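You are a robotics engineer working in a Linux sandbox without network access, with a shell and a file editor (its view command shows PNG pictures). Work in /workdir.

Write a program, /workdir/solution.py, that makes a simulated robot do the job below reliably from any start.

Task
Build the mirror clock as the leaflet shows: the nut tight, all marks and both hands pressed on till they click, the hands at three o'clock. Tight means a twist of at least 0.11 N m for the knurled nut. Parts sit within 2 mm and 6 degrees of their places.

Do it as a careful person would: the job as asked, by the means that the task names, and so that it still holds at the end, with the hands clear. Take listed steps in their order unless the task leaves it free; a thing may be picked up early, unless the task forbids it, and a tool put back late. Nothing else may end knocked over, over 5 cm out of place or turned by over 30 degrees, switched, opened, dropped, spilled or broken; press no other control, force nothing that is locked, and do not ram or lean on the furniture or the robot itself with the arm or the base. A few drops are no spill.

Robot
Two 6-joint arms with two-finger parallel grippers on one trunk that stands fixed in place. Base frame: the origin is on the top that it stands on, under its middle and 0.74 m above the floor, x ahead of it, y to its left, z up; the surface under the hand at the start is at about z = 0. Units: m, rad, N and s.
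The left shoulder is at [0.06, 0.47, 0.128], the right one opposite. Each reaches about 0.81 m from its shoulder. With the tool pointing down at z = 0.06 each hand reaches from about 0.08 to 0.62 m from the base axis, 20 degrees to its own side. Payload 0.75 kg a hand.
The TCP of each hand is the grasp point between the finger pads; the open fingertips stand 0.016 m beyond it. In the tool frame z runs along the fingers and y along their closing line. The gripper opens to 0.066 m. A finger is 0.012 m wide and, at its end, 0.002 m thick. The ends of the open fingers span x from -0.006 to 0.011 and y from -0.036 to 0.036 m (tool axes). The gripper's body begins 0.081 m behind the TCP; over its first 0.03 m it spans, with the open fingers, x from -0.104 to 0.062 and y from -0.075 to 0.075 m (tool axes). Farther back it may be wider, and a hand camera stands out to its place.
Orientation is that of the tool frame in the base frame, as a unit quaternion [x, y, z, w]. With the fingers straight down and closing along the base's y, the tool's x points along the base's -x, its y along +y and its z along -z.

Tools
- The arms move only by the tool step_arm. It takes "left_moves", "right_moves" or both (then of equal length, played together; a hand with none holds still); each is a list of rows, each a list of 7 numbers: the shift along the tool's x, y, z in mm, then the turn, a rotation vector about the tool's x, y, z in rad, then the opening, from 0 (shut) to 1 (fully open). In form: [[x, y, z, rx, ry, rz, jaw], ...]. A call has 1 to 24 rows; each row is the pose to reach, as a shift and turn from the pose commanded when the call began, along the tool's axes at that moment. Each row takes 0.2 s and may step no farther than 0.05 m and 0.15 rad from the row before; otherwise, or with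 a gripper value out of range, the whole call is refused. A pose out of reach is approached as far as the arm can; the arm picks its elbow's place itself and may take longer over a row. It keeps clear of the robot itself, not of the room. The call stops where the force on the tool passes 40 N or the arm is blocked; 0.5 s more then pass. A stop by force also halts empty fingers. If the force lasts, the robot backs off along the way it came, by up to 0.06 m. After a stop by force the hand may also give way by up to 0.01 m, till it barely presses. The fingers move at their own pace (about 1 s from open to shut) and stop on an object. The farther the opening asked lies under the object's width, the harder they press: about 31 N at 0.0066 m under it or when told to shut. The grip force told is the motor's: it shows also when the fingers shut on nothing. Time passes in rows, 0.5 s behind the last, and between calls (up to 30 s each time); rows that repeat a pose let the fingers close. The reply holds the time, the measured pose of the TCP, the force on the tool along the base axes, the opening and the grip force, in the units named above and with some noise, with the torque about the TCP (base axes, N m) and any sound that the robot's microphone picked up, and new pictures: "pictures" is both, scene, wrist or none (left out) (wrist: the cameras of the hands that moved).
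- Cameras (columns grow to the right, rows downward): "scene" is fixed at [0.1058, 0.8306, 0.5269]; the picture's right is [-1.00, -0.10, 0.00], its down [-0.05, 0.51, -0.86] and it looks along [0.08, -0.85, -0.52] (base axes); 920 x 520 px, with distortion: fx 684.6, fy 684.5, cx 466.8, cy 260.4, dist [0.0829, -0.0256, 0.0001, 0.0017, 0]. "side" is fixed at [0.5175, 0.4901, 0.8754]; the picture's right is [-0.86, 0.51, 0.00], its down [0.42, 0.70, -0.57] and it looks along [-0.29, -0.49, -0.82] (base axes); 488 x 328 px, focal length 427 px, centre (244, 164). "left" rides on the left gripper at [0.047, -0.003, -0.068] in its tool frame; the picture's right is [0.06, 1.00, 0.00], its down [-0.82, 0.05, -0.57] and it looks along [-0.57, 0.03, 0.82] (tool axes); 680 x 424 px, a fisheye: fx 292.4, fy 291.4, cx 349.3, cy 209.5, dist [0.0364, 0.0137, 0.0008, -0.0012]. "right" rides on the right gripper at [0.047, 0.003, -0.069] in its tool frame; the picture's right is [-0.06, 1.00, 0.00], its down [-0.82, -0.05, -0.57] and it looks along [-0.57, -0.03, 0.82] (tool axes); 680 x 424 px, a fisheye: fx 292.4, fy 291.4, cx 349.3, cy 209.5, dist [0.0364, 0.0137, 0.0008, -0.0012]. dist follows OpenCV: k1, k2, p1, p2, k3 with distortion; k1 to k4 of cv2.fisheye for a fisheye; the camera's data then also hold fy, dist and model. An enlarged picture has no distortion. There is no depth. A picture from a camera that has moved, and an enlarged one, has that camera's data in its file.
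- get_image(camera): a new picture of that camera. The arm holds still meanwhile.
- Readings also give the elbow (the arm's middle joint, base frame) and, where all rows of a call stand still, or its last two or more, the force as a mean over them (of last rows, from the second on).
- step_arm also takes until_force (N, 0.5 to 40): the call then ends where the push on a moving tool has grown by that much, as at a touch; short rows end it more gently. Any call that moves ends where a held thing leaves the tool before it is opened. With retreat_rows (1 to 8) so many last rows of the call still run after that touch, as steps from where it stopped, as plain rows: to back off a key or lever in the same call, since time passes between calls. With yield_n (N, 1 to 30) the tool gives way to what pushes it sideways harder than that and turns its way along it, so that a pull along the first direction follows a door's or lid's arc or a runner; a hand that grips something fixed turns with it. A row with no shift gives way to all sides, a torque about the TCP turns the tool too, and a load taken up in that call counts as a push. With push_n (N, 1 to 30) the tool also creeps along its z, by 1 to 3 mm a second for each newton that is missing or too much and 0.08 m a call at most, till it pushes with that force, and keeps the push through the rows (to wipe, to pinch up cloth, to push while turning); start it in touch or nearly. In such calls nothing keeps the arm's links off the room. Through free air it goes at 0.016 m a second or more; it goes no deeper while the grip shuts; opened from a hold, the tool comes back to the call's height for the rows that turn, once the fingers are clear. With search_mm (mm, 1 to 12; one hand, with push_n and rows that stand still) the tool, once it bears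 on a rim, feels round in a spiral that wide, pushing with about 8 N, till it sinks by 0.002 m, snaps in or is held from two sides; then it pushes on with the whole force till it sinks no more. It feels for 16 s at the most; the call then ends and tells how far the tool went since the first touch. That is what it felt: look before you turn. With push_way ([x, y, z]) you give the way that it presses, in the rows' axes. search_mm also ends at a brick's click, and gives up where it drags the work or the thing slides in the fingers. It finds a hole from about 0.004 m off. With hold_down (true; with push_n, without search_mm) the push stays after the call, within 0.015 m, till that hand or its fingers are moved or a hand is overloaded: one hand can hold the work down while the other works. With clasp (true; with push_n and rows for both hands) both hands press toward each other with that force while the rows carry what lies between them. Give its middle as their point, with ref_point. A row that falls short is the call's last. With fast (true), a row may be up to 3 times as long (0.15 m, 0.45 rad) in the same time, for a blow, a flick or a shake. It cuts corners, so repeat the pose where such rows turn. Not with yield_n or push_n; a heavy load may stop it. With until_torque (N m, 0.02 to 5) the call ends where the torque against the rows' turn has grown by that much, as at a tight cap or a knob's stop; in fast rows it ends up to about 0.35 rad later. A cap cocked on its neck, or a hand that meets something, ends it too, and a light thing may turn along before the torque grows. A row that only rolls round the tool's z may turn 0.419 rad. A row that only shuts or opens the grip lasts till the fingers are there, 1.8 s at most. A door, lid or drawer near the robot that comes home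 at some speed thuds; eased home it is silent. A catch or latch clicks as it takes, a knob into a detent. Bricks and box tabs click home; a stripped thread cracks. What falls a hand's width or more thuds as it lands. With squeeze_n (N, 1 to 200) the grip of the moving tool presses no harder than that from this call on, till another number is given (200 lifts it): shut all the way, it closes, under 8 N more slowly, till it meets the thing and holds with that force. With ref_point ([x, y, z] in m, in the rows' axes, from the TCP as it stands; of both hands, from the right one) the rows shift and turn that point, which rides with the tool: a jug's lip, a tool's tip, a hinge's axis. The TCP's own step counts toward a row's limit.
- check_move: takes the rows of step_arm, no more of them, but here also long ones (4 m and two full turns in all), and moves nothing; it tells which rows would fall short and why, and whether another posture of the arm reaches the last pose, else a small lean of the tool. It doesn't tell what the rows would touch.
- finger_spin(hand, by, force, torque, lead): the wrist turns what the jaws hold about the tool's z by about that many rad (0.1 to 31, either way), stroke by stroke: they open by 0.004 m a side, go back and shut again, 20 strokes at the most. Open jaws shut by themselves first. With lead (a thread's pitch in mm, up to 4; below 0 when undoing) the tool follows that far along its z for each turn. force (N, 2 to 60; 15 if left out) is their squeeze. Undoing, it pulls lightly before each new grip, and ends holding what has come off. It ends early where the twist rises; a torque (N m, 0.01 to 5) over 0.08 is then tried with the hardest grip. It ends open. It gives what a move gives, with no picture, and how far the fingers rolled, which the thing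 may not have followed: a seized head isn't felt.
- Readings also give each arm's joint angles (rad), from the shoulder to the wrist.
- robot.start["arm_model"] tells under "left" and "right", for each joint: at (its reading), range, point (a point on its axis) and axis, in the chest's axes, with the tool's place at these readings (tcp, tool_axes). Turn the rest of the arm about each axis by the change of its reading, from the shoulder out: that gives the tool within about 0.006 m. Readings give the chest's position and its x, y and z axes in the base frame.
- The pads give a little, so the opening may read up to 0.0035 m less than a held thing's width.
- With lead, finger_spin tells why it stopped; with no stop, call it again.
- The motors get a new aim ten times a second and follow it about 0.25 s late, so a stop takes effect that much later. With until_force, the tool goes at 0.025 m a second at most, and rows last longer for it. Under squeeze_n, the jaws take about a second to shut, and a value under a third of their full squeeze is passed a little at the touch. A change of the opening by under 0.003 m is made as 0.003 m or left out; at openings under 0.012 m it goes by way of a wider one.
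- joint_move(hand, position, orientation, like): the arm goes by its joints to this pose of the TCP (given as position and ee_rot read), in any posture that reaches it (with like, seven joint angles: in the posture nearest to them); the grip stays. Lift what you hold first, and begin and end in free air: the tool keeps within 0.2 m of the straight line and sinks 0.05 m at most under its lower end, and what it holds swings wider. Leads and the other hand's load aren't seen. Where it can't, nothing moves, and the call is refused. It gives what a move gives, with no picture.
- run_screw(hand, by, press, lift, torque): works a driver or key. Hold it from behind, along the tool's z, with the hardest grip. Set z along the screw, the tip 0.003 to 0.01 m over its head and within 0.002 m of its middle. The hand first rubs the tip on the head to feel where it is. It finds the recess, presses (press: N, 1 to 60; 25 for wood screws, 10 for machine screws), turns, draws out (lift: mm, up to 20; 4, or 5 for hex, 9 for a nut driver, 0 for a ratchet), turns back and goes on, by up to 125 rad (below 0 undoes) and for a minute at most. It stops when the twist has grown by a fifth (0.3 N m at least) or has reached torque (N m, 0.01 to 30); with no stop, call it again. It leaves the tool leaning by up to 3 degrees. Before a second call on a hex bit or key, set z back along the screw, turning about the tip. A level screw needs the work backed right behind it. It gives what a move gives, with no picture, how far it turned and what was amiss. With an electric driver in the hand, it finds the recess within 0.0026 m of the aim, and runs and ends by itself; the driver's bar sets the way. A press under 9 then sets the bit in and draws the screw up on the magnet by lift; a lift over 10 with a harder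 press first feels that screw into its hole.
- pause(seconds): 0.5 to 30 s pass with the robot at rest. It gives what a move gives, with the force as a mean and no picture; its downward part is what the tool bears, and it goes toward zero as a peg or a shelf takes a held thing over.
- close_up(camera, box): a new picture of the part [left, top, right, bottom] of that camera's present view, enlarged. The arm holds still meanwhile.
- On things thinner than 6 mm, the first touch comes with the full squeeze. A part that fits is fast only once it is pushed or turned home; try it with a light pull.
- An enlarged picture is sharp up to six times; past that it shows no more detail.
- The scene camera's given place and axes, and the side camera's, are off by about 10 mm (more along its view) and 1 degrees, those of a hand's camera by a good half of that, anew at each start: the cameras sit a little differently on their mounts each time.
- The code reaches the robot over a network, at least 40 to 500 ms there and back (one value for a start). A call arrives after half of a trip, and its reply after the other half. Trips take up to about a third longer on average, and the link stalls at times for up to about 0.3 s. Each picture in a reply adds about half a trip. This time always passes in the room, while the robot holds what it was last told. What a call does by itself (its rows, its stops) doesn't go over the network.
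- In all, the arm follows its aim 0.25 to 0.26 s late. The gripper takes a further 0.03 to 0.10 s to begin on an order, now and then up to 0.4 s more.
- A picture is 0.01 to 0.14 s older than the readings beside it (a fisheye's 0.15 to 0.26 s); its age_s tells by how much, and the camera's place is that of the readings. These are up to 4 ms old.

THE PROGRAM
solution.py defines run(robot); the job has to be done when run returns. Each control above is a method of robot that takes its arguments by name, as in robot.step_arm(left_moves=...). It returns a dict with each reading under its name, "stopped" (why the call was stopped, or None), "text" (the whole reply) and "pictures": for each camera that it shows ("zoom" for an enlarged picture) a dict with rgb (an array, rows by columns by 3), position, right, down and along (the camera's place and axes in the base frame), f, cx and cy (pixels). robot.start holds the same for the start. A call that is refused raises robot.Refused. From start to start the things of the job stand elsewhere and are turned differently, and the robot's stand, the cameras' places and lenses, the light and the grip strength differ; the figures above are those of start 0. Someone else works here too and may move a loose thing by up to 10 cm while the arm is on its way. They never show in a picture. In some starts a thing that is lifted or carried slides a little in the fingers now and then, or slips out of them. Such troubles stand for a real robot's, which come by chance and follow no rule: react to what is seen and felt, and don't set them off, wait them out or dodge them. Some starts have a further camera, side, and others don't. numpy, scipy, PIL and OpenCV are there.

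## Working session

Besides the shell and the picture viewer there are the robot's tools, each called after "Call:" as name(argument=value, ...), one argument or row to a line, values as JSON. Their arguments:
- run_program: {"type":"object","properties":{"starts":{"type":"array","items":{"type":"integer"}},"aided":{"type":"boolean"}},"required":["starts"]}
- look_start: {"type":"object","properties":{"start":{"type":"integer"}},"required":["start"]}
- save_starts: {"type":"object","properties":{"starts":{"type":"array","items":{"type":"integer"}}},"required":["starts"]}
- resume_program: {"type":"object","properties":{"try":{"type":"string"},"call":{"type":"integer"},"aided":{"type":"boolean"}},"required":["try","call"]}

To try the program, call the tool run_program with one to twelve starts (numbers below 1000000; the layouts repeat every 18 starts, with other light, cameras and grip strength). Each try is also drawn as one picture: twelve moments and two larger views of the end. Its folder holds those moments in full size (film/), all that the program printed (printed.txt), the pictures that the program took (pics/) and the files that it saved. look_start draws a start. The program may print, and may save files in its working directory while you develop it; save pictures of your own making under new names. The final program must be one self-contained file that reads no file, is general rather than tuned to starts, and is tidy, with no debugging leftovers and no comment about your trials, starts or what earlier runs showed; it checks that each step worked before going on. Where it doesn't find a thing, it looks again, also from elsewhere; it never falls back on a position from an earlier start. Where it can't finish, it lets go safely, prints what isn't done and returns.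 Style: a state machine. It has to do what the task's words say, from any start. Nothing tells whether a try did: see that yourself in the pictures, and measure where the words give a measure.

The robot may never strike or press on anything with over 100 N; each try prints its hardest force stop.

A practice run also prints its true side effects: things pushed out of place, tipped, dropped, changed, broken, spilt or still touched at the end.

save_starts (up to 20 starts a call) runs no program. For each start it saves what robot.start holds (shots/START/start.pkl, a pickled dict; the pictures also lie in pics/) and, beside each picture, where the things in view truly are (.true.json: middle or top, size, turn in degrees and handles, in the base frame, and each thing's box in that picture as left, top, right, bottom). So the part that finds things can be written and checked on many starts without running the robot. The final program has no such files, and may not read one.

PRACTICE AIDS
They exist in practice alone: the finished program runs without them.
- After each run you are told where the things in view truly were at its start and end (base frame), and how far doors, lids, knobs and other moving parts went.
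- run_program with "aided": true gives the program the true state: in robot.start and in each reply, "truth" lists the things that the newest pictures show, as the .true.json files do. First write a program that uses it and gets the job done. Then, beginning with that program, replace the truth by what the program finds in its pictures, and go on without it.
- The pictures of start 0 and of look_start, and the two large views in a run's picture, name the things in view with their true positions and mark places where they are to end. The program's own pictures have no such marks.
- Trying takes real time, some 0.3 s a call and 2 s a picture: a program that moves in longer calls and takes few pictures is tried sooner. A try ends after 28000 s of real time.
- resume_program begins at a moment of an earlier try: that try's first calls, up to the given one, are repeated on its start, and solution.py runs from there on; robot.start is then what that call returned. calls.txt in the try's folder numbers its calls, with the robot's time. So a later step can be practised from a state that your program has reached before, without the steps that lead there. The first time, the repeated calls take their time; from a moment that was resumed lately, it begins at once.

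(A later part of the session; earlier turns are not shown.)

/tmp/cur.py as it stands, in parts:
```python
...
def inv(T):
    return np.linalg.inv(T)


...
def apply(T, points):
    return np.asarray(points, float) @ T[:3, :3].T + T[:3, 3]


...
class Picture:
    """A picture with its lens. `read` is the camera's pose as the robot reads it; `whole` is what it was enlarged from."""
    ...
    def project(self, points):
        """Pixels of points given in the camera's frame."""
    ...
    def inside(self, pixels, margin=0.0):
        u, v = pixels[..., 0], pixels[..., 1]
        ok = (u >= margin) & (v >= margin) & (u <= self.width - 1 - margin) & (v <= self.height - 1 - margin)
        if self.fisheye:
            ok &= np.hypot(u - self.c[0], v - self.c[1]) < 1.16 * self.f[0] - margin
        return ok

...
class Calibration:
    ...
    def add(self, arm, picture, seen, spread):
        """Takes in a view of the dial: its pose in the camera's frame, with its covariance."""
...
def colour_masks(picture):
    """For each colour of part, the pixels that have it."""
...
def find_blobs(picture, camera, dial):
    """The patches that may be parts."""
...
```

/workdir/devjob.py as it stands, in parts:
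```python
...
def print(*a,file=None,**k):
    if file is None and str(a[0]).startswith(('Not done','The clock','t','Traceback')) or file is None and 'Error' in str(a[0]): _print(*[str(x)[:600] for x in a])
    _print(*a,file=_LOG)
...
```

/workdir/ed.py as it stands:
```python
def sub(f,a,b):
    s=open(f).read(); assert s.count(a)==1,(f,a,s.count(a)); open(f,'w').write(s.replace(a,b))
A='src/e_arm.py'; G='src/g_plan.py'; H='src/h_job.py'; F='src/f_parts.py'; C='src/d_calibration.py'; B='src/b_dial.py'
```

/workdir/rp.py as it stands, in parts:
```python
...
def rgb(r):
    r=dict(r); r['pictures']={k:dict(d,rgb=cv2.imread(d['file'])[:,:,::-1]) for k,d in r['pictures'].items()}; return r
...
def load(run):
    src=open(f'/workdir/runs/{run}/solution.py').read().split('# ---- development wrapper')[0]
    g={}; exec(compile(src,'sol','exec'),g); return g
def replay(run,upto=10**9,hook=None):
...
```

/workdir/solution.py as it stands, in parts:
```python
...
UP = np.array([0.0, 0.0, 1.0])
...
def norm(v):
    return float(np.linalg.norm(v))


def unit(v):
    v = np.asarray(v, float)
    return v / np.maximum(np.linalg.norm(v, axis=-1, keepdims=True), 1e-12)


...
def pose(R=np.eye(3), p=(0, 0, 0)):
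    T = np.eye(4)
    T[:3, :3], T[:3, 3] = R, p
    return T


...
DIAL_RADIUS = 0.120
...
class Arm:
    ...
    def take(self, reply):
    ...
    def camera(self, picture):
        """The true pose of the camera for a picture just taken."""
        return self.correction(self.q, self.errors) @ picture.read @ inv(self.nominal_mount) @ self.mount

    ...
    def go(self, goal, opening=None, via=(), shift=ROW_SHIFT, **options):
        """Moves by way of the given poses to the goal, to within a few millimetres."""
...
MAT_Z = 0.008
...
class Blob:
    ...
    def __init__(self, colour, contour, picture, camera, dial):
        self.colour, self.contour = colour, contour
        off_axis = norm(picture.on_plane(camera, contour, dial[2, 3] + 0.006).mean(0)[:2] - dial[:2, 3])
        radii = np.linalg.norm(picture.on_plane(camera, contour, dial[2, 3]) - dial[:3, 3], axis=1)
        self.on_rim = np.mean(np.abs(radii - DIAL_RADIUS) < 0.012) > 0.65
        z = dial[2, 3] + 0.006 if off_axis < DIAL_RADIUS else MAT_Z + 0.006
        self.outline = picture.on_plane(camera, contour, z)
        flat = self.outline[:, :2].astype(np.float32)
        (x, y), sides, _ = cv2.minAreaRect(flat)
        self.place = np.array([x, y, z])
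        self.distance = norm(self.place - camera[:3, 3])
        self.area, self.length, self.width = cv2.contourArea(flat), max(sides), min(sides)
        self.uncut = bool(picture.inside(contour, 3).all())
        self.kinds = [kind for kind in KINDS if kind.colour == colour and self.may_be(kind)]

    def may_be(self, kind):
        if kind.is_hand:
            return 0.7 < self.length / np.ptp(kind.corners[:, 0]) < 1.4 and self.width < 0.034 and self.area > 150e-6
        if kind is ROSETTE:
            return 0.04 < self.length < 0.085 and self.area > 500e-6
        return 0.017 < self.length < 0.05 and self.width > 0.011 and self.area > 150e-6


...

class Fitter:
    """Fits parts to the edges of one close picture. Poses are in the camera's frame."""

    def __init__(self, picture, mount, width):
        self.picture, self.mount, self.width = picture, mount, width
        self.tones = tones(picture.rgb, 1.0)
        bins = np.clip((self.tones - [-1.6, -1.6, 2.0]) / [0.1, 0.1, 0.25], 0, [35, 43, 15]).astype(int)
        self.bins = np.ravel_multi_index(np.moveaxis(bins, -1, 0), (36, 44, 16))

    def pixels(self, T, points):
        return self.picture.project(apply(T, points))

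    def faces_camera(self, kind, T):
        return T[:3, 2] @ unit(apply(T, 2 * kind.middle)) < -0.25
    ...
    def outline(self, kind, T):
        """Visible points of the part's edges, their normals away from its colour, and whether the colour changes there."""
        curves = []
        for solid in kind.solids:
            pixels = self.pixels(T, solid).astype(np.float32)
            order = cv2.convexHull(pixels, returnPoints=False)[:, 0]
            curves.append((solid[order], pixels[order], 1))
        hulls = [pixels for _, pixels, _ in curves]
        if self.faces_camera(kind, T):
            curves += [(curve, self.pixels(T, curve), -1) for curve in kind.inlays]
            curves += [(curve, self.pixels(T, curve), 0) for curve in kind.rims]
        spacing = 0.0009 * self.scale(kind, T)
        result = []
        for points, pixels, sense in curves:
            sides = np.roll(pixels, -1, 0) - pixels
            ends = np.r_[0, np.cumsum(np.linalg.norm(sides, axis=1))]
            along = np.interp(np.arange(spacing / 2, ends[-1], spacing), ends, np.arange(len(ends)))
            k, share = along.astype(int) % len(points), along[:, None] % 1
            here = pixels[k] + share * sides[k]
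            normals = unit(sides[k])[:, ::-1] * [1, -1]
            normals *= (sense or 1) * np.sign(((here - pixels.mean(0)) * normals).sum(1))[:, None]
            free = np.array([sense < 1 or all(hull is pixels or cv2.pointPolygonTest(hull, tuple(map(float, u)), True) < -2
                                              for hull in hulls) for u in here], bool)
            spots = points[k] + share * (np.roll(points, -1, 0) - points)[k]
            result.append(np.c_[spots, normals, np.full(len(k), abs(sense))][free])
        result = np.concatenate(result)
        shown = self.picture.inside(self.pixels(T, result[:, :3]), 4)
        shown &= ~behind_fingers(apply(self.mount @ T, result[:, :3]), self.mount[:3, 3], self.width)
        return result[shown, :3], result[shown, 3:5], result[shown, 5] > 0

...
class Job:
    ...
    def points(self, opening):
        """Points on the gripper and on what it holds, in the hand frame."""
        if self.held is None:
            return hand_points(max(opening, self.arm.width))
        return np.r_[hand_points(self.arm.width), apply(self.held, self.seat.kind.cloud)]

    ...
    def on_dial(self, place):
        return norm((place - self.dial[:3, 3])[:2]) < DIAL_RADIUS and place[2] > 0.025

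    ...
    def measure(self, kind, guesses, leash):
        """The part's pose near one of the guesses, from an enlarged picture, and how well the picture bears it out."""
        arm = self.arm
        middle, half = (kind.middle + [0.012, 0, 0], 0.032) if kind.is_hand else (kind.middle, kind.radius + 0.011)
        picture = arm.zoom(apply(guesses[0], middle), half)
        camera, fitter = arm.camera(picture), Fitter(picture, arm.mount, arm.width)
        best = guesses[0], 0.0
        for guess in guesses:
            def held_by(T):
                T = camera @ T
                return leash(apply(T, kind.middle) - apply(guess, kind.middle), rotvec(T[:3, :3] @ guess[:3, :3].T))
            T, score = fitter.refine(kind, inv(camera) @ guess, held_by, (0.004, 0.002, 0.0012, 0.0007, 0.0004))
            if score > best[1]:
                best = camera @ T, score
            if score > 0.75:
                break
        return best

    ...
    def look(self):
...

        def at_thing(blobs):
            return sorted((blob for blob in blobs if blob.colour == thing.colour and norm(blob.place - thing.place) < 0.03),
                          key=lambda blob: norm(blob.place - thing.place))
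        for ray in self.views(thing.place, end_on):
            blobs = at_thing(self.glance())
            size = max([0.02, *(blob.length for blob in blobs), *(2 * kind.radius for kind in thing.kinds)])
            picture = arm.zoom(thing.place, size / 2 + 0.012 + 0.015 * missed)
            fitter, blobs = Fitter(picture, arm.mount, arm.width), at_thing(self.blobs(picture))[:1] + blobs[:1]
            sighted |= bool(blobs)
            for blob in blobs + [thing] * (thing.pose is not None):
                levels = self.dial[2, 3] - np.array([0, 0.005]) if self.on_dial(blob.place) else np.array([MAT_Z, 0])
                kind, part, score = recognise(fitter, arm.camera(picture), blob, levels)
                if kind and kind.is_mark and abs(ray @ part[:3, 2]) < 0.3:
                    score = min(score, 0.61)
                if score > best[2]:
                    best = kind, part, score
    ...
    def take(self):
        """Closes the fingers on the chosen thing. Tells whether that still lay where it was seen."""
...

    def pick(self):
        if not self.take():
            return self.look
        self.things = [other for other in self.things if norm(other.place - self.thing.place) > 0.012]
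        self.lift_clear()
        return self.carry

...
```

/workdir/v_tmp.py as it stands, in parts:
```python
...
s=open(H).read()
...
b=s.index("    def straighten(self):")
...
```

View /workdir/m.png

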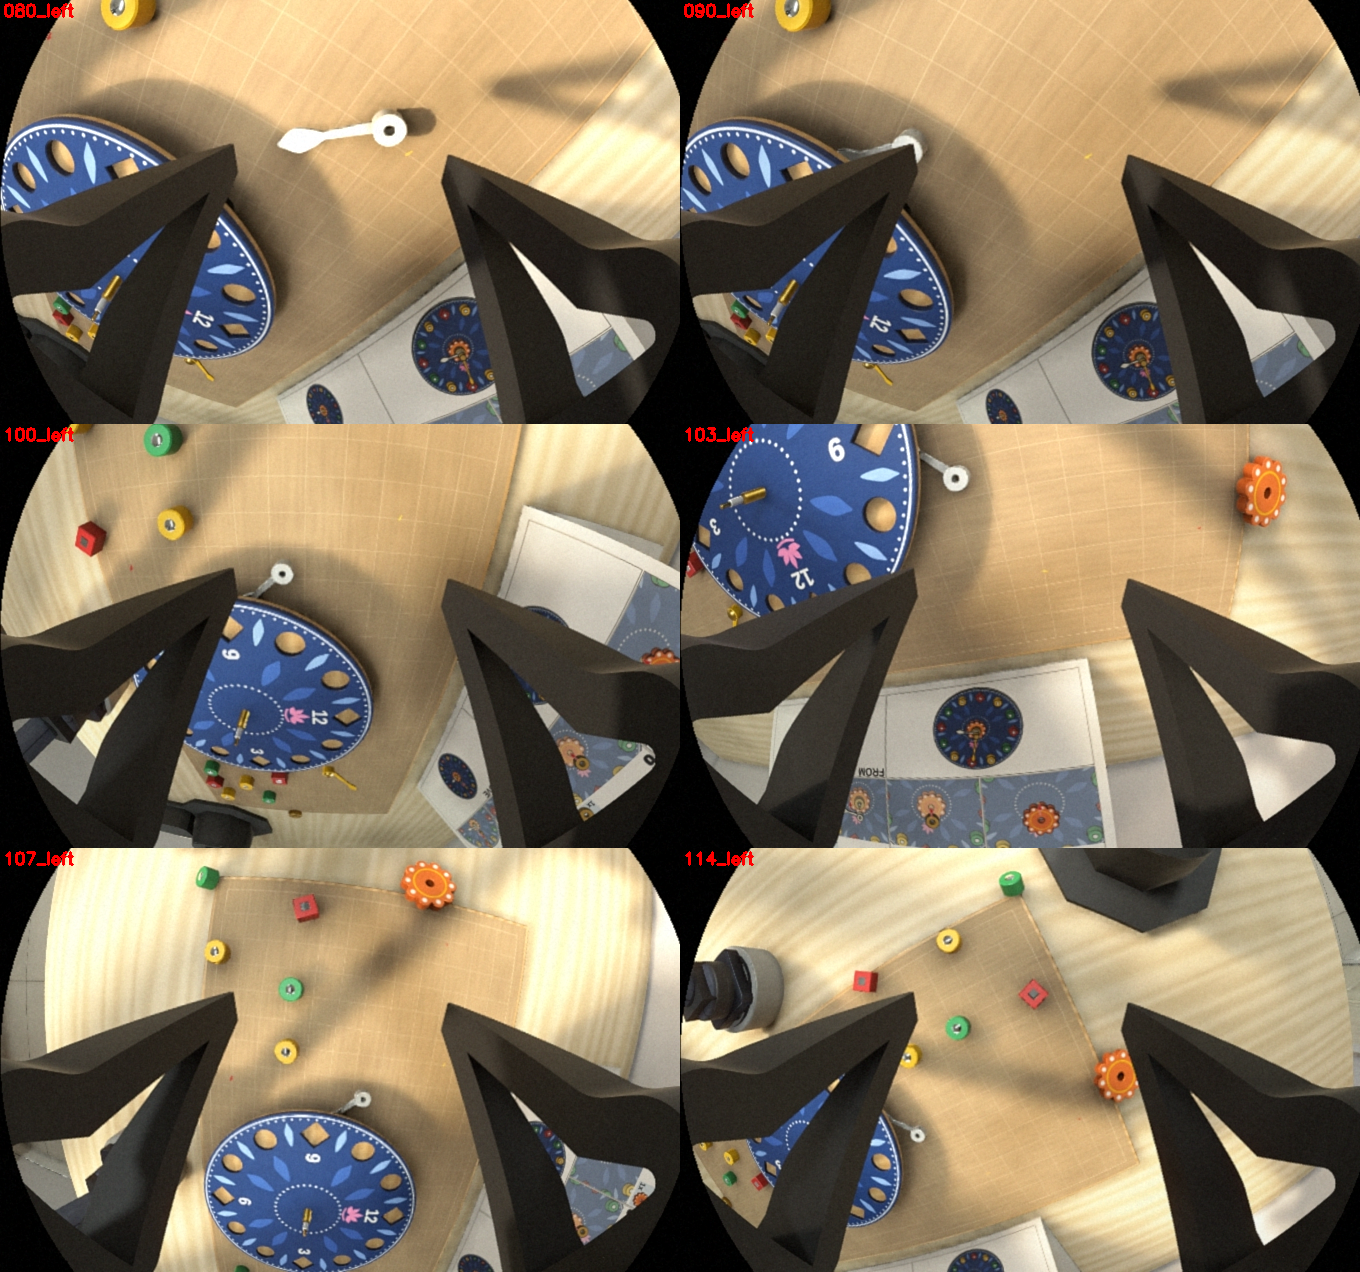

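```bash
cd /workdir && for r in 016 019 023; do for d in runs/${r}_start*; do grep -H '^!!' $d/log.txt | sed 's/runs.//; s/.log.txt//' | cut -c1-140; done; done | sort | uniq -c | sort -k2 | head -120; for d in runs/024_start*; do echo $d; head -8 $d/printed.txt; done
```

```text
      1 016_start20:!! insert Trouble('the left arm was stopped (stopped in row 1 (left hand): the held thing left the tool; the commanded pose is n
      7 016_start23:!! carry Trouble('the dial is not in sight')
      1 016_start24:!! pick Trouble('the fingers did not close on the part')
      1 016_start26:!! carry Trouble('the dial is not in sight')
      1 016_start29:!! give_up Trouble('the right arm was stopped (out of reach)')
      1 016_start29:!! look Trouble('the right arm was stopped (out of reach)')
      1 016_start29:!! pick Trouble('the part is out of reach')
      1 016_start29:!! recover Trouble('the right arm did not get there')
     11 016_start29:!! recover Trouble('the right arm was stopped (out of reach)')
     12 016_start31:!! calibrate Trouble('the views of the dial are too few or do not agree')
      1 016_start32:!! carry Trouble('the right arm was stopped (out of reach)')
      1 016_start34:!! insert Trouble('the part does not go in')
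      1 019_start41:!! pick Trouble('the fingers did not close on the part')
      3 019_start44:!! carry Trouble('the part does not come to rest over its seat')
      1 019_start45:!! insert Trouble('the part does not go in')
      1 019_start45:!! pick Trouble('the fingers did not close on the part')
      1 019_start47:!! pick Trouble('the part is out of reach')
runs/024_start60
The clock is built.
runs/024_start61
yellow mark at 7, pick: the fingers did not close on the part
The clock is built.
runs/024_start62
The clock is built.
runs/024_start63
The clock is built.
runs/024_start64
minute hand, carry: the part does not come to rest over its seat
Not done: the minute hand is fixed 13 degrees off
runs/024_start65
yellow mark at 1, pick: the part is out of reach
yellow mark at 5, pick: the part is out of reach
yellow mark at 5, pick: the part is out of reach
yellow mark at 5, pick: the part is out of reach
yellow mark at 5, pick: the part is out of reach
yellow mark at 5, pick: the part is out of reach
yellow mark at 5, pick: the part is out of reach
yellow mark at 5, pick: the part is out of reach
runs/024_start66
The clock is built.
runs/024_start67
minute hand, insert: the part does not go in
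The clock is built.
runs/024_start68
The clock is built.
runs/024_start69
red mark at 12, pick: the fingers did not close on the part
The clock is built.
runs/024_start70
red mark at 9, pick: the fingers did not close on the part
The clock is built.
runs/024_start71
The clock is built.
```

```bash
cd /workdir && cat devrobot.py; cat rp.py; cat t44.py
```

```text
# ---- development wrapper (not part of the final program)
import pickle as _pk, time as _tm, traceback as _tb
np.set_printoptions(precision=4,suppress=True,linewidth=200)
_LOG=open('log.txt','w',buffering=1)
_W0=_tm.time()
def say(*a):
    print(*[np.round(x,4) if isinstance(x,(np.ndarray,float)) else x for x in a],file=_LOG)
LIMIT=1700
class Limit(BaseException): pass
def mm(x): return np.round(np.asarray(x)*1000,1)
class Recorder:
    def __init__(s,robot):
        s._r=robot; s.start=robot.start; s.Refused=robot.Refused; s._f=open('calls.pkl','wb'); s.n=0; s.npic=0; s.truth=robot.start.get('truth'); s.t=0
        _pk.dump(('start',{},s._strip(robot.start)),s._f)
    def _strip(s,r):
        r=dict(r); r['pictures']={k:{a:b for a,b in v.items() if a!='rgb'} for k,v in r.get('pictures',{}).items()}
        return r
    def __getattr__(s,name):
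        def call(**kw):
            s.n+=1
            if s.t>LIMIT: raise Limit('dev time limit')
            r=getattr(s._r,name)(**kw)
            s.last=r; s.npic+=len(r.get('pictures',{}))
            if r.get('truth'): s.truth=r['truth']
            _pk.dump((name,kw,s._strip(r)),s._f); s._f.flush()
            side=kw.get('hand') or ('left' if 'left_moves' in kw else 'right' if 'right_moves' in kw else None)
            if side and 'time_s' in r:
                s.t=r['time_s']
                extra=[l for l in r['text'].split('\n') if l and not l.startswith(('left_','right_','chest','time_s')) and 'joints allow' not in l and not l.startswith(('stops so far','stopped'))]
                opts={k:v for k,v in kw.items() if not k.endswith('_moves') and k not in('hand','pictures','position','orientation')}
                say(f"  [{s.n} {name[:5]} {side[0]} t{r['time_s']:.0f} w{_tm.time()-_W0:.0f} n{len(kw.get(side+'_moves',[]))}"+(f" pic{s.npic}" if r.get('pictures') else '')+']',opts or '',mm(r[side+'_position']),'F',r[side+'_ft_force'],'w',r[side+'_width'],r[side+'_gripper_force'],(r['stopped'] or '')[:70],extra or '')
            elif r.get('pictures'): say(f"  [{s.n} {name} pic{s.npic}]")
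            return r
        return call
def guarded(f):
    def run(robot):
        try: f(Recorder(robot))
        except (Exception,Limit): say(_tb.format_exc()); print(_tb.format_exc()[-600:])
    return run
"""replays a run with its own solution.py and dumps camera poses per picture: my/views_RUN.pkl"""
import sys,pickle,os,glob,time,cv2,numpy as np
def calls(run):
    out=[]; f=open(f'/workdir/runs/{run}/calls.pkl','rb')
    pics=sorted((x for x in glob.glob(f'/workdir/runs/{run}/pics/*.png') if not os.path.basename(x).startswith('000_')),key=lambda x:int(os.path.basename(x).split('_')[0]))
    k=0
    while True:
        try: c=pickle.load(f)
        except EOFError: break
        for n in c[2]['pictures']:
            if c[0]=='start': c[2]['pictures'][n]['file']=f'/workdir/runs/{run}/pics/000_{n}.png'
            else:
                if k<len(pics): c[2]['pictures'][n]['file']=pics[k]
                k+=1
        out.append(c)
    return out
def rgb(r):
    r=dict(r); r['pictures']={k:dict(d,rgb=cv2.imread(d['file'])[:,:,::-1]) for k,d in r['pictures'].items()}; return r
class Done(BaseException): pass
class Robot:
    class Refused(Exception): pass
    def __init__(s,run,upto=10**9): s.C=calls(run); s.start=rgb(s.C[0][2]); s.n=0; s.upto=upto; s.t=0
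    def __getattr__(s,name):
        def call(**kw):
            s.n+=1
            if s.n>=len(s.C) or s.n>s.upto: raise Done()
            assert s.C[s.n][0]==name,(s.n,name,s.C[s.n][0])
            s.last=s.C[s.n][2]
            return rgb(s.last)
        return call
def load(run):
    src=open(f'/workdir/runs/{run}/solution.py').read().split('# ---- development wrapper')[0]
    g={}; exec(compile(src,'sol','exec'),g); return g
def replay(run,upto=10**9,hook=None):
    g=load(run); r=Robot(run,upto); job=g['Job'](r); views=[]
    for name in('photo','zoom'):
        def mk(f,name):
            def w(a,*x):
                p=f(a,*x); d=list(r.last['pictures'].values())[0]
                views.append(dict(n=r.n,side=a.side,file=d['file'],cam=a.camera(p),hand=a.hand,width=a.width,dial=job.dial,zoom=name=='zoom',mount=a.mount,held=job.held,seat=job.seat.name if job.seat else None,done=[s.name for s in job.done],q={b.side:b.q for b in job.arms},hands={b.side:b.hand for b in job.arms}))
                return p
            return w
        setattr(g['Arm'],name,mk(getattr(g['Arm'],name),name))
    if hook: hook(g,job)
    try: job.run()
    except Done: pass
    return g,job,views
if __name__=='__main__':
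    for run in sys.argv[1:]:
        t=time.time(); g,job,v=replay(run); pickle.dump(v,open(f'/workdir/my/views_{run}.pkl','wb')); print(run,len(v),time.time()-t)
import glob,re,sys
for f in sorted(glob.glob('runs/'+sys.argv[1]+'_*/log.txt')):
    L=open(f).read().split('\n'); cur=None; out={}
    for l in L:
        m=re.match(r'== (\w+) (\w) (hour|minute) hand',l)
        if m: cur=m.group(3); out.setdefault(cur,[]).append(m.group(1)[0:2].upper()) if m.group(1) in('insert','press','recover','set_down') else None
        elif l.startswith('== '): cur=None
        if cur:
            m=re.match(r'held \[(.*?)\] t(\S+) y(\S+)',l)
            if m: out.setdefault(cur,[]).append(f"t{float(m.group(2)):.0f}y{float(m.group(3)):.0f}")
            m=re.match(r'seated \[(.*?)\] t(\S+) y(\S+)',l)
            if m: out.setdefault(cur,[]).append(f"=>{m.group(3)}")
            m=re.match(r'\s+bear (\d+) ',l)
            if m and int(m.group(1))>3: out.setdefault(cur,[]).append(f"b{m.group(1)}")
    print(f[5:16].replace('_start','/'),' | '.join(k[0]+' '+' '.join(v) for k,v in out.items()))
```

```bash
cd /workdir && ls; ls runs | sed 's/_start.*//' | uniq -c | tr '\n' ' '; echo; sed -n '/# ---- tracing/,$p' runs/022_*/solution.py | tail -45 | head -60; cat src/a_geometry.py
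```

```text
__pycache__
bundle.py
bx.sh
c31.py
c31b.py
caplook.py
capsurv.py
cover.py
cover2.py
dev.py
devjob.py
devrobot.py
dfail.py
e1.py
e2.py
e3.py
e4.py
e5.py
ed.py
exp_arm.py
exp_base.py
lg.sh
m.png
meanface.py
mock.py
mont.py
my
o_all.py
o_centre.py
o_hands.py
o_marks.py
o_skew.py
o_x.py
p_probe.py
pfit.py
pfit2.py
pfit3.py
pfit4.py
pics
rp.py
runs
shots
solution.py
src
st_eng.py
st_ins.py
st_snap.py
start0
t1.py
t10.py
t11.py
t12.py
t13.py
t14.py
t15.py
t16.py
t17.py
t18.py
t19.py
t2.py
t20.py
t21.py
t22.py
t23.py
t24.py
t25.py
t26.py
t27.py
t28.py
t29.py
t3.py
t30.py
t31.py
t32.py
t33.py
t34.py
t35.py
t36.py
t37.py
t38.py
t39.py
t4.py
t40.py
t41.py
t42.py
t43.py
t44.py
t45.py
t5.py
t6.py
t7.py
t8.py
t9.py
tdial2.py
thand.py
tlook.py
tmount.py
tplan.py
tr.sh
v_tmp.py
x_hands.py
xbase.py
      1 002       1 003       3 004       4 005       2 006       1 007       1 008       2 009       6 010       2 011       2 012      12 013       1 014       4 015      12 016       8 017      12 018      12 019       6 020       9 021       1 022      12 023      12 024      10 025      12 026 
"""Builds the mirror clock: twelve marks, the rosette, the nut and both hands, in the leaflet's order.

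The hand cameras are first calibrated on the dial. Each part is then found, measured, taken, measured again in the
fingers over its seat, put in and checked by its click, its torque or by sight. `Job`, at the end, is the state machine.
"""
import re
from collections import Counter
from contextlib import contextmanager, suppress

import cv2
import numpy as np
from scipy.ndimage import gaussian_filter
from scipy.spatial.transform import Rotation

# ---------------------------------------------------------------- geometry

UP = np.array([0.0, 0.0, 1.0])
DOWN = np.diag([-1.0, 1.0, -1.0])
SMALL = np.repeat([0.001, 0.01], 3)  # a twist's natural units


def rot(vector):
    return cv2.Rodrigues(np.asarray(vector, float).reshape(3, 1))[0]


def rotvec(matrix):
    return Rotation.from_matrix(matrix).as_rotvec()


def rot_x(a):
    return rot([a, 0, 0])


def rot_y(a):
    return rot([0, a, 0])


def rot_z(a):
    return rot([0, 0, a])


def norm(v):
    return float(np.linalg.norm(v))


def unit(v):
    v = np.asarray(v, float)
    return v / np.maximum(np.linalg.norm(v, axis=-1, keepdims=True), 1e-12)


def wrap(angle, period=2 * np.pi):
    return (angle + period / 2) % period - period / 2


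def pose(R=np.eye(3), p=(0, 0, 0)):
    T = np.eye(4)
    T[:3, :3], T[:3, 3] = R, p
    return T


def inv(T):
    return np.linalg.inv(T)


def lifted(T, height):
    return pose(p=height * UP) @ T


def near(a, b, distance, angle):
    return norm(a[:3, 3] - b[:3, 3]) < distance and norm(rotvec(a[:3, :3].T @ b[:3, :3])) < angle


def apply(T, points):
    return np.asarray(points, float) @ T[:3, :3].T + T[:3, 3]


def twist(x):
    """The pose made of a shift x[:3] and a rotation vector x[3:]."""
    return pose(rot(x[3:6]), x[:3])


def untwist(T):
    return np.r_[T[:3, 3], rotvec(T[:3, :3])]


def turn_between(a, b):
    """The least rotation that takes direction a to direction b."""
    a, b = unit(a), unit(b)
    axis = np.cross(a, b)
    if norm(axis) < 1e-9:
        return np.eye(3) if a @ b > 0 else rot(np.pi * unit(np.cross(a, [0.6, 0.8, 0.01])))
    return rot(unit(axis) * np.arctan2(norm(axis), a @ b))


def tilt_of(T):
    return float(np.arccos(np.clip(T[2, 2], -1, 1)))


def yaw_of(T):
    R = turn_between(T[:3, 2], UP) @ T[:3, :3]
    return float(np.arctan2(R[1, 0], R[0, 0]))


def ring(radius, z, count, phase=0.0):
    a = phase + np.arange(count) * 2 * np.pi / count
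    return np.c_[radius * np.cos(a), radius * np.sin(a), np.full(count, z)]


def lattice(xs, ys, zs):
    return np.stack(np.meshgrid(xs, ys, zs), -1).reshape(-1, 3)


def fit(misses, leash, x, rounds=4):
    """Robust least squares. Misses count less as they grow past 1; the leash counts in full.

    Both are functions of x, whose entries should be of the order of 1. Gives x, the misses and x's covariance.
    """
    x = np.array(x, float)
    steps = 1e-4 * np.eye(len(x))
    for _ in range(rounds):
        r, s = misses(x), leash(x)
        J = np.array([misses(x + d) - r for d in steps]).T / 1e-4
        K = np.array([leash(x + d) - s for d in steps]).T / 1e-4
        step = np.zeros(len(x))
        for _ in range(4):
            left = r + J @ step
            width = max(1.0, 1.5 * float(np.median(np.abs(left)))) if len(r) else 1.0
            w = 1 / (width ** 2 + left ** 2)
            H = J.T @ (w[:, None] * J) + K.T @ K + 1e-9 * np.eye(len(x))
            step = -np.linalg.solve(H, J.T @ (w * r) + K.T @ s)
        x += step
        if np.abs(step).max() < 2e-3:
            break
    return x, misses(x), np.linalg.inv(H)


def sample(image, pixels):
    """The image's values between pixels."""
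    u = np.clip(pixels[..., 0], 0, image.shape[1] - 1.001)
    v = np.clip(pixels[..., 1], 0, image.shape[0] - 1.001)
    x, y = u.astype(int), v.astype(int)
    a, b = u - x, v - y
    if image.ndim == 3:
        a, b = a[..., None], b[..., None]
    return ((image[y, x] * (1 - a) + image[y, x + 1] * a) * (1 - b)
            + (image[y + 1, x] * (1 - a) + image[y + 1, x + 1] * a) * b)


class Picture:
    """A picture with its lens. `read` is the camera's pose as the robot reads it; `whole` is what it was enlarged from."""

    def __init__(self, data, whole=None):
        self.whole = whole or self
        self.rgb = np.ascontiguousarray(data['rgb'])
        self.height, self.width = self.rgb.shape[:2]
        self.f = np.array([data['f'], data.get('fy', data['f'])], float)
        self.c = np.array([data['cx'], data['cy']], float)
        self.fisheye = data.get('model') == 'fisheye'
        self.dist = np.asarray(data.get('dist', np.zeros(5)), float)
        u, _, vt = np.linalg.svd(np.c_[data['right'], data['down'], data['along']])
        self.read = pose(u @ vt, data['position'])

    def project(self, points):
        """Pixels of points given in the camera's frame."""
        p = np.asarray(points, float)
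        k = self.dist
        if self.fisheye:
            r = np.maximum(np.hypot(p[..., 0], p[..., 1]), 1e-12)
            t = np.minimum(np.arctan2(r, p[..., 2]), 1.7)
            s = t * t
            xy = p[..., :2] * (t * (1 + s * (k[0] + s * (k[1] + s * (k[2] + s * k[3])))) / r)[..., None]
        else:
            xy = p[..., :2] / np.maximum(p[..., 2:], 1e-4)
            if k.any():
                x, y = xy[..., 0], xy[..., 1]
                s = np.minimum(x * x + y * y, 1.5)
                g = 1 + s * (k[0] + s * (k[1] + s * k[4]))
                xy = np.stack([x * g + 2 * k[2] * x * y + k[3] * (s + 2 * x * x),
                               y * g + 2 * k[3] * x * y + k[2] * (s + 2 * y * y)], -1)
        return xy * self.f + self.c

    def rays(self, pixels):
        """Unit rays, in the camera's frame, through pixels."""
        xy = (np.asarray(pixels, float).reshape(-1, 2) - self.c) / self.f
        k = self.dist
        if self.fisheye:
            d = np.maximum(np.hypot(xy[:, 0], xy[:, 1]), 1e-12)
            t = d.copy()
            for _ in range(8):
                s = t * t
                t = d / (1 + s * (k[0] + s * (k[1] + s * (k[2] + s * k[3]))))
            return np.c_[xy * (np.sin(t) / d)[:, None], np.cos(t)]
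        if k.any():
            xy = cv2.undistortPoints(xy[:, None], np.eye(3), k)[:, 0]
        return unit(np.c_[xy, np.ones(len(xy))])

    def inside(self, pixels, margin=0.0):
        u, v = pixels[..., 0], pixels[..., 1]
        ok = (u >= margin) & (v >= margin) & (u <= self.width - 1 - margin) & (v <= self.height - 1 - margin)
        if self.fisheye:
            ok &= np.hypot(u - self.c[0], v - self.c[1]) < 1.16 * self.f[0] - margin
        return ok

    def on_plane(self, camera, pixels, z):
        """Where the rays through pixels meet the level z, for a camera at that pose."""
        d = self.rays(pixels) @ camera[:3, :3].T
        return camera[:3, 3] + d * ((z - camera[2, 3]) / np.minimum(d[:, 2], -1e-3))[:, None]
```

```bash
cd /workdir && time python3 rp.py 026_start55 && cat > t46.py <<'E'
import pickle,json,cv2,numpy as np,glob,sys
g={}; exec(compile(''.join(open(f).read() for f in sorted(glob.glob('src/[a-y]_*.py'))),'s','exec'),g); globals().update(g)
V=pickle.load(open('my/views_026_start55.pkl','rb'))
def pic(v,whole=None):
    d=json.load(open(v['file'][:-4]+'.json')); d['rgb']=cv2.imread(v['file'])[:,:,::-1]; return Picture(d,whole)
seen=set(); tiles=[]
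for v in V:
    n=int(v['file'].split('/')[-1][:3])
    if v['zoom'] or n in seen or n<85 or n>147: continue
    seen.add(n); p=pic(v); cam=v['cam']
    u=p.project(apply(inv(cam),[0.27,0.115,0.014]))
    if not p.inside(u,10): continue
    m=colour_masks(p)['white']
    x,y=u.astype(int); x=np.clip(x,50,629); y=np.clip(y,50,373)
    a=p.rgb[y-50:y+50,x-50:x+50,::-1]; b=np.dstack([m[y-50:y+50,x-50:x+50]*255]*3).astype(np.uint8)
    tiles.append(cv2.resize(np.vstack([a,b]),None,fx=2,fy=2,interpolation=cv2.INTER_NEAREST))
    print(n,[(b.colour,np.round(b.place*1000),round(b.length*1000),round(b.area*1e6)) for b in find_blobs(p,cam,v['dial']) if b.colour=='white' and abs(b.place[0]-.27)<.05])
while len(tiles)%7: tiles.append(tiles[0]*0)
cv2.imwrite('m.png',np.vstack([np.hstack(tiles[i:i+7]) for i in range(0,len(tiles),7)]))
E
python3 t46.py
```

```text
red mark at 3, look: (58, 'check_move', 'step_arm')
red mark at 3, recover: (60, 'step_arm', 'pause')
red mark at 3, recover: (61, 'step_arm', 'get_image')
red mark at 3, recover: (62, 'step_arm', 'close_up')
red mark at 3, recover: (64, 'step_arm', 'pause')
red mark at 3, recover: (65, 'step_arm', 'get_image')
red mark at 3, recover: (66, 'step_arm', 'close_up')
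red mark at 3, recover: (68, 'step_arm', 'pause')
red mark at 3, recover: (69, 'step_arm', 'get_image')
red mark at 3, recover: (70, 'step_arm', 'close_up')
red mark at 3, recover: (72, 'step_arm', 'pause')
red mark at 3, recover: (73, 'step_arm', 'get_image')
red mark at 3, recover: (74, 'step_arm', 'close_up')
Not done: red mark at 12, red mark at 3, red mark at 6, red mark at 9, yellow mark at 1, yellow mark at 5, yellow mark at 7, yellow mark at 11, green mark at 2, green mark at 4, green mark at 8, green mark at 10, rosette, nut, hour hand, minute hand
026_start55 18 5.55843710899353
real	0m6.015s
user	0m5.026s
sys	0m0.512s
Traceback (most recent call last):
  File "/workdir/t46.py", line 19, in <module>
    cv2.imwrite('m.png',np.vstack([np.hstack(tiles[i:i+7]) for i in range(0,len(tiles),7)]))
                        ~~~~~~~~~^^^^^^^^^^^^^^^^^^^^^^^^^^^^^^^^^^^^^^^^^^^^^^^^^^^^^^^^^^
ValueError: need at least one array to concatenate
```

View /workdir/m.png

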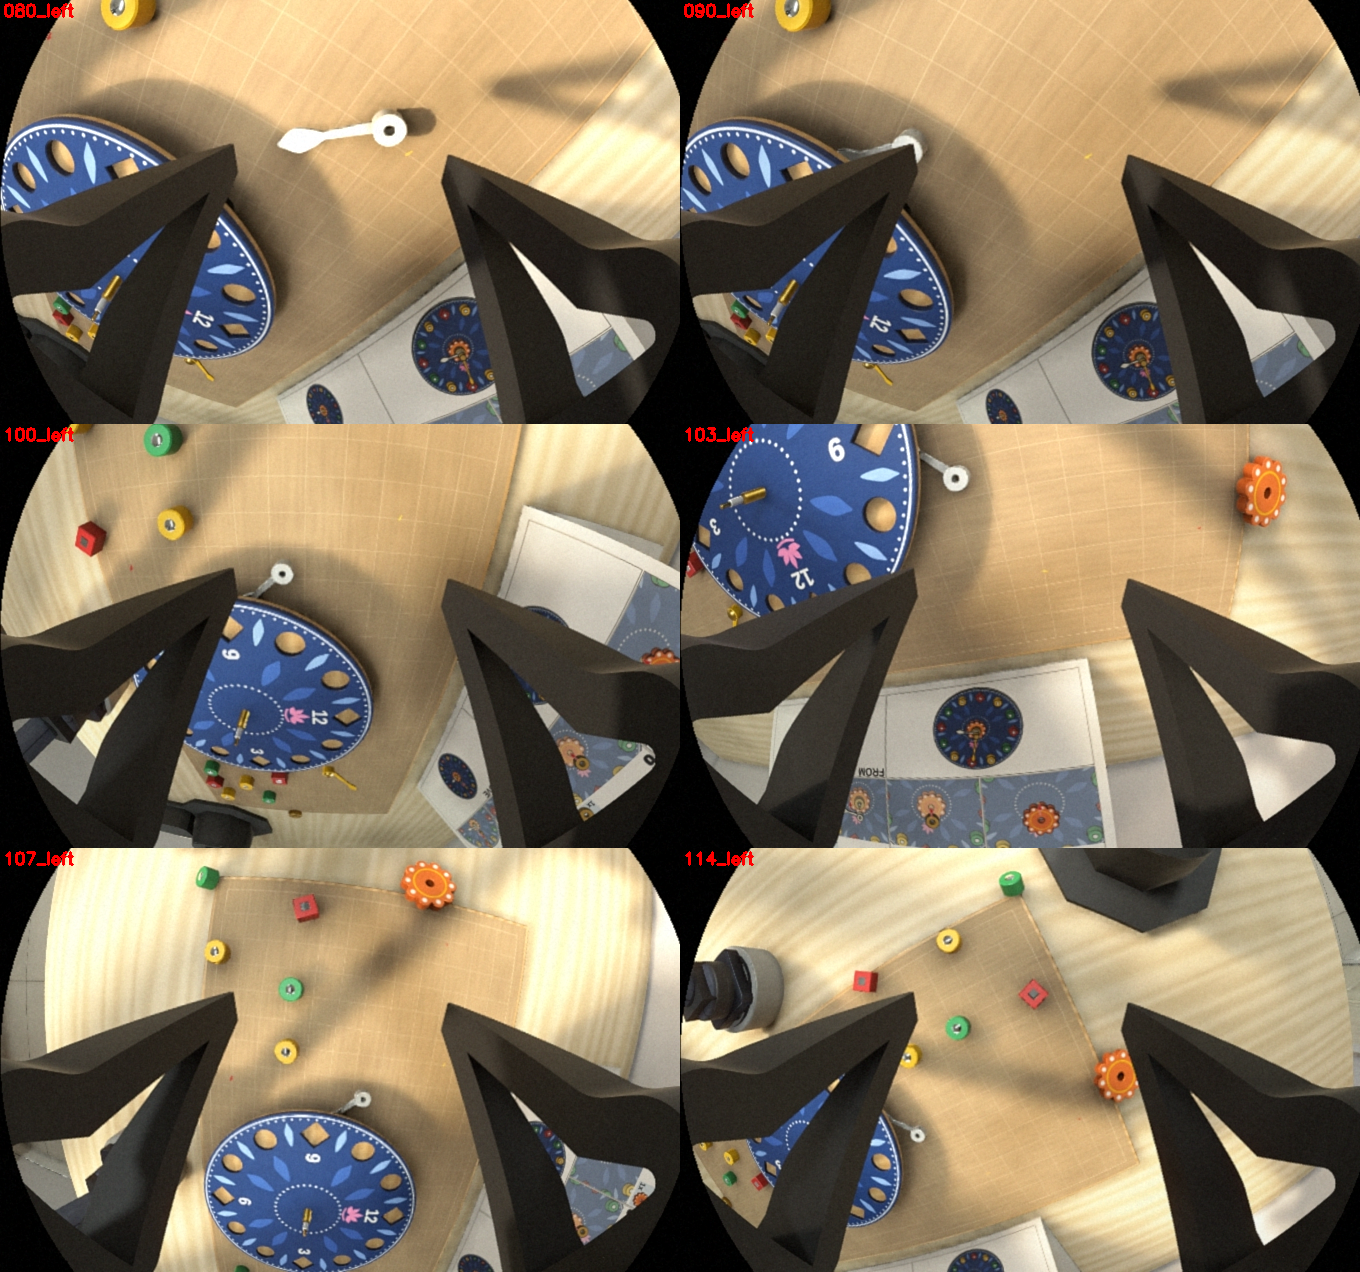

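```bash
cd /workdir && python3 - <<'E'
import rp,pickle
def hook(g,job): job.todo=[s for s in job.todo if s.kind.is_hand]
g,job,v=rp.replay('026_start55',hook=hook); pickle.dump(v,open('my/views_026_start55.pkl','wb')); print(len(v))
E
python3 t46.py
```

```text
Not done: hour hand, minute hand
63
85 []
90 []
95 []
100 []
103 []
107 []
110 []
114 []
117 []
122 []
129 []
132 []
136 []
143 []
146 []
```

View /workdir/m.png

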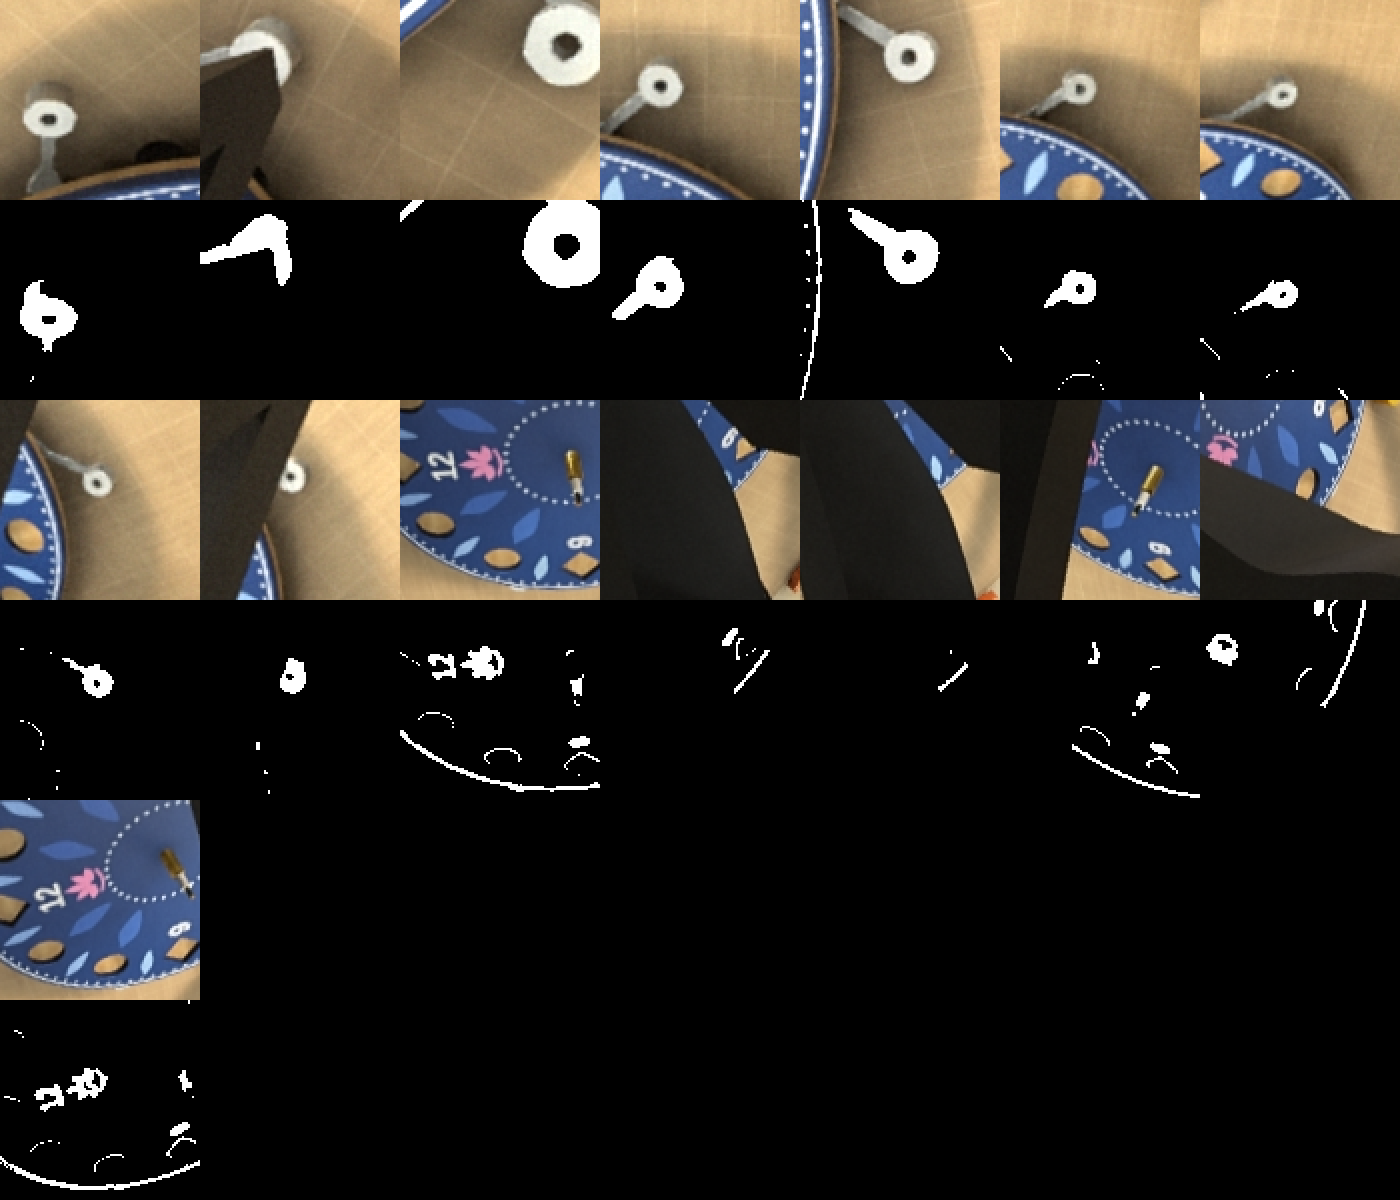

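```bash
cd /workdir && python3 - <<'E'
from ed import *
sub(F,'''        z = dial[2, 3] + 0.006 if off_axis < DIAL_RADIUS else MAT_Z + 0.006
''','''        self.by_rim = 0 < off_axis - DIAL_RADIUS < 0.06  # there, a hand may lie with its blade in the shade or under the dial
        z = dial[2, 3] + 0.006 if off_axis < DIAL_RADIUS else MAT_Z + 0.006
''')
sub(F,'''            return 0.7 < self.length / np.ptp(kind.corners[:, 0]) < 1.4 and self.width < 0.034 and self.area > 150e-6
''','''            share = self.length / np.ptp(kind.corners[:, 0])
            return (0.3 if self.by_rim else 0.7) < share < 1.4 and self.width < 0.034 and self.area > 150e-6
''')
sub(F,'''class Fitter:
    """Fits parts to the edges of one close picture. Poses are in the camera's frame."""

    def __init__(self, picture, mount, width):
        self.picture, self.mount, self.width = picture, mount, width
''','''def behind_dial(points, eye):
    """Which points of the dial frame the dial hides from the eye."""
    crossings = eye + (points - eye) * (eye[2] + 0.003) / (eye[2] - points[:, 2:])
    return (points[:, 2] < -0.01) & (np.linalg.norm(crossings[:, :2], axis=1) < DIAL_RADIUS + 0.003)


class Fitter:
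    """Fits parts to the edges of one close picture. Poses are in the camera's frame."""

    def __init__(self, picture, arm, dial):
        self.picture, self.mount, self.width = picture, arm.mount, arm.width
        self.to_dial = inv(dial) @ arm.camera(picture)
''')
sub(F,'''        return result[shown, :3], result[shown, 3:5]''','''        shown &= ~behind_dial(apply(self.to_dial @ T, result[:, :3]), self.to_dial[:3, 3])
        return result[shown, :3], result[shown, 3:5]''')
sub(H,"camera, fitter = arm.camera(picture), Fitter(picture, arm.mount, arm.width)","camera, fitter = arm.camera(picture), Fitter(picture, arm, self.dial)")
sub(H,"fitter, blobs = Fitter(picture, arm.mount, arm.width),","fitter, blobs = Fitter(picture, arm, self.dial),")
sub(H,'''    def pick(self):
        if not self.take():
            return self.look
        self.things = [other for other in self.things if norm(other.place - self.thing.place) > 0.012]
''','''    def draw_out(self):
        """Draws the held part aside where it reaches under the dial's rim."""
        arm = self.arm
        nearest = min((apply(arm.hand @ self.held, self.seat.kind.cloud) - self.dial[:3, 3]) * [1, 1, 0], key=norm)
        if norm(nearest) < DIAL_RADIUS + 0.003 and not self.on_dial(self.thing.place):
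            arm.go(pose(p=(DIAL_RADIUS + 0.008) * unit(nearest) - nearest + 0.004 * UP) @ arm.hand, shift=0.008)

    def pick(self):
        if not self.take():
            return self.look
        self.things = [other for other in self.things if norm(other.place - self.thing.place) > 0.012]
        self.draw_out()
''')
E
python3 t46.py; cat o_skew.py | head -30; sed -n '/# ---- tracing/,$p' runs/022_*/solution.py | wc -l; grep -n "arm_model" src/*.py xbase.py st_*.py | head
```

```text
85 [('white', array([252., 122.,  14.]), 29, 302)]
90 [('white', array([247., 121.,  14.]), 33, 185)]
95 []
100 [('white', array([252., 117.,  14.]), 33, 326)]
103 [('white', array([252., 116.,  14.]), 33, 316)]
107 [('white', array([252., 120.,  14.]), 26, 281)]
110 [('white', array([251., 118.,  14.]), 32, 302)]
114 [('white', array([252., 119.,  14.]), 29, 277)]
117 []
122 []
129 []
132 []
136 []
143 []
146 []
ONLY=lambda s: not s.kind.is_mark
_tick=Job.tick_off
def _tick2(s):
    if s.seat.kind is ROSETTE and hasattr(s.seat,'true'): s.seat.place=s.seat.true
    return _tick(s)
_tick2.__name__='tick_off'
Job.tick_off=_tick2
_init=Job.__init__
def _init2(s,robot):
    _init(s,robot)
    k=int(round(robot.start['left_position'][0]*1e4))%3
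    say('FORCED',k)
    if k:
        r=[x for x in s.todo if x.kind is ROSETTE][0]
        r.true=r.place; r.place=r.place@pose(rot_z(np.radians(10 if k==1 else -9)))
Job.__init__=_init2
0
src/c_chain.py:17:        model = start['arm_model'][side]
```

```bash
cd /workdir && ls my/views_* | tr '\n' ' '; cat > t47.py <<'E'
import pickle,json,cv2,numpy as np,glob,sys
g={}; exec(compile(''.join(open(f).read() for f in sorted(glob.glob('src/[a-y]_*.py'))),'s','exec'),g); globals().update(g)
def pic(v,whole=None):
    d=json.load(open(v['file'][:-4]+'.json')); d['rgb']=cv2.imread(v['file'])[:,:,::-1]; return Picture(d,whole)
tiles=[]
for f in sorted(glob.glob('my/views_*.pkl'))[-int(sys.argv[1]):]:
    V=pickle.load(open(f,'rb')); seen=set(); n=0; out=[]
    for v in V:
        if v['zoom'] or v['file'] in seen or v['dial'] is None or v.get('held') is not None: continue
        seen.add(v['file'])
        try: p=pic(v)
        except Exception: continue
        n+=1
        for b in find_blobs(p,v['cam'],v['dial']):
            if b.colour=='white' and b.length<0.045 and b.uncut and b.distance<.48 and norm(b.place[:2])>.12 and b.place[0]-v['dial'][0,3]<.205:
                out.append(np.round(b.place[:2]*1000).astype(int).tolist())
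                x,y=b.contour.mean(0).astype(int); x=np.clip(x,50,629); y=np.clip(y,50,373)
                a=p.rgb[:,:,::-1].copy(); cv2.polylines(a,[b.contour.astype(np.int32)],True,(0,0,255),1)
                tiles.append(a[y-50:y+50,x-50:x+50])
    print(f,n,len(out),out[:8])
tiles=tiles[:140]
while len(tiles)%14: tiles.append(tiles[0]*0)
cv2.imwrite('m.png',np.vstack([np.hstack(tiles[i:i+14]) for i in range(0,len(tiles),14)]))
E
time python3 t47.py 14
```

```text
my/views_012_start12.pkl my/views_012_start15.pkl my/views_026_start55.pkl my/views_012_start12.pkl 38 1 [[323, 162]]
my/views_012_start15.pkl 97 1 [[294, 169]]
my/views_026_start55.pkl 55 16 [[252, 122], [247, 121], [252, 117], [252, 116], [252, 120], [251, 118], [252, 119], [252, 120]]
real	0m9.341s
user	0m7.891s
sys	0m0.967s
```

```bash
cd /workdir && (timeout 560 python3 rp.py 023_start48 023_start50 023_start52 > /tmp/a.txt 2>&1 & timeout 560 python3 rp.py 023_start49 023_start51 023_start56 > /tmp/b.txt 2>&1; wait); tail -n 5 /tmp/a.txt /tmp/b.txt
```

```text
==> /tmp/a.txt <==
023_start48 183 36.889246463775635
The clock is built.
023_start50 209 41.82357120513916
The clock is built.
023_start52 214 41.78204917907715

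==> /tmp/b.txt <==
023_start49 193 38.11778378486633
The clock is built.
023_start51 195 37.08732295036316
The clock is built.
023_start56 216 40.719526290893555
```

```bash
cd /workdir && (timeout 560 python3 rp.py 023_start53 023_start54 023_start55 > /tmp/a.txt 2>&1 & timeout 560 python3 rp.py 023_start57 023_start58 023_start59 > /tmp/b.txt 2>&1; wait); python3 t47.py 13
```

```text
my/views_023_start48.pkl 51 0 []
my/views_023_start49.pkl 56 1 [[422, 104]]
my/views_023_start50.pkl 57 0 []
my/views_023_start51.pkl 55 0 []
my/views_023_start52.pkl 61 0 []
my/views_023_start53.pkl 63 0 []
my/views_023_start54.pkl 64 1 [[351, 158]]
my/views_023_start55.pkl 64 0 []
my/views_023_start56.pkl 60 1 [[292, 222]]
my/views_023_start57.pkl 57 1 [[297, 171]]
my/views_023_start58.pkl 61 0 []
my/views_023_start59.pkl 59 0 []
my/views_026_start55.pkl 55 16 [[252, 122], [247, 121], [252, 117], [252, 116], [252, 120], [251, 118], [252, 119], [252, 120]]
```

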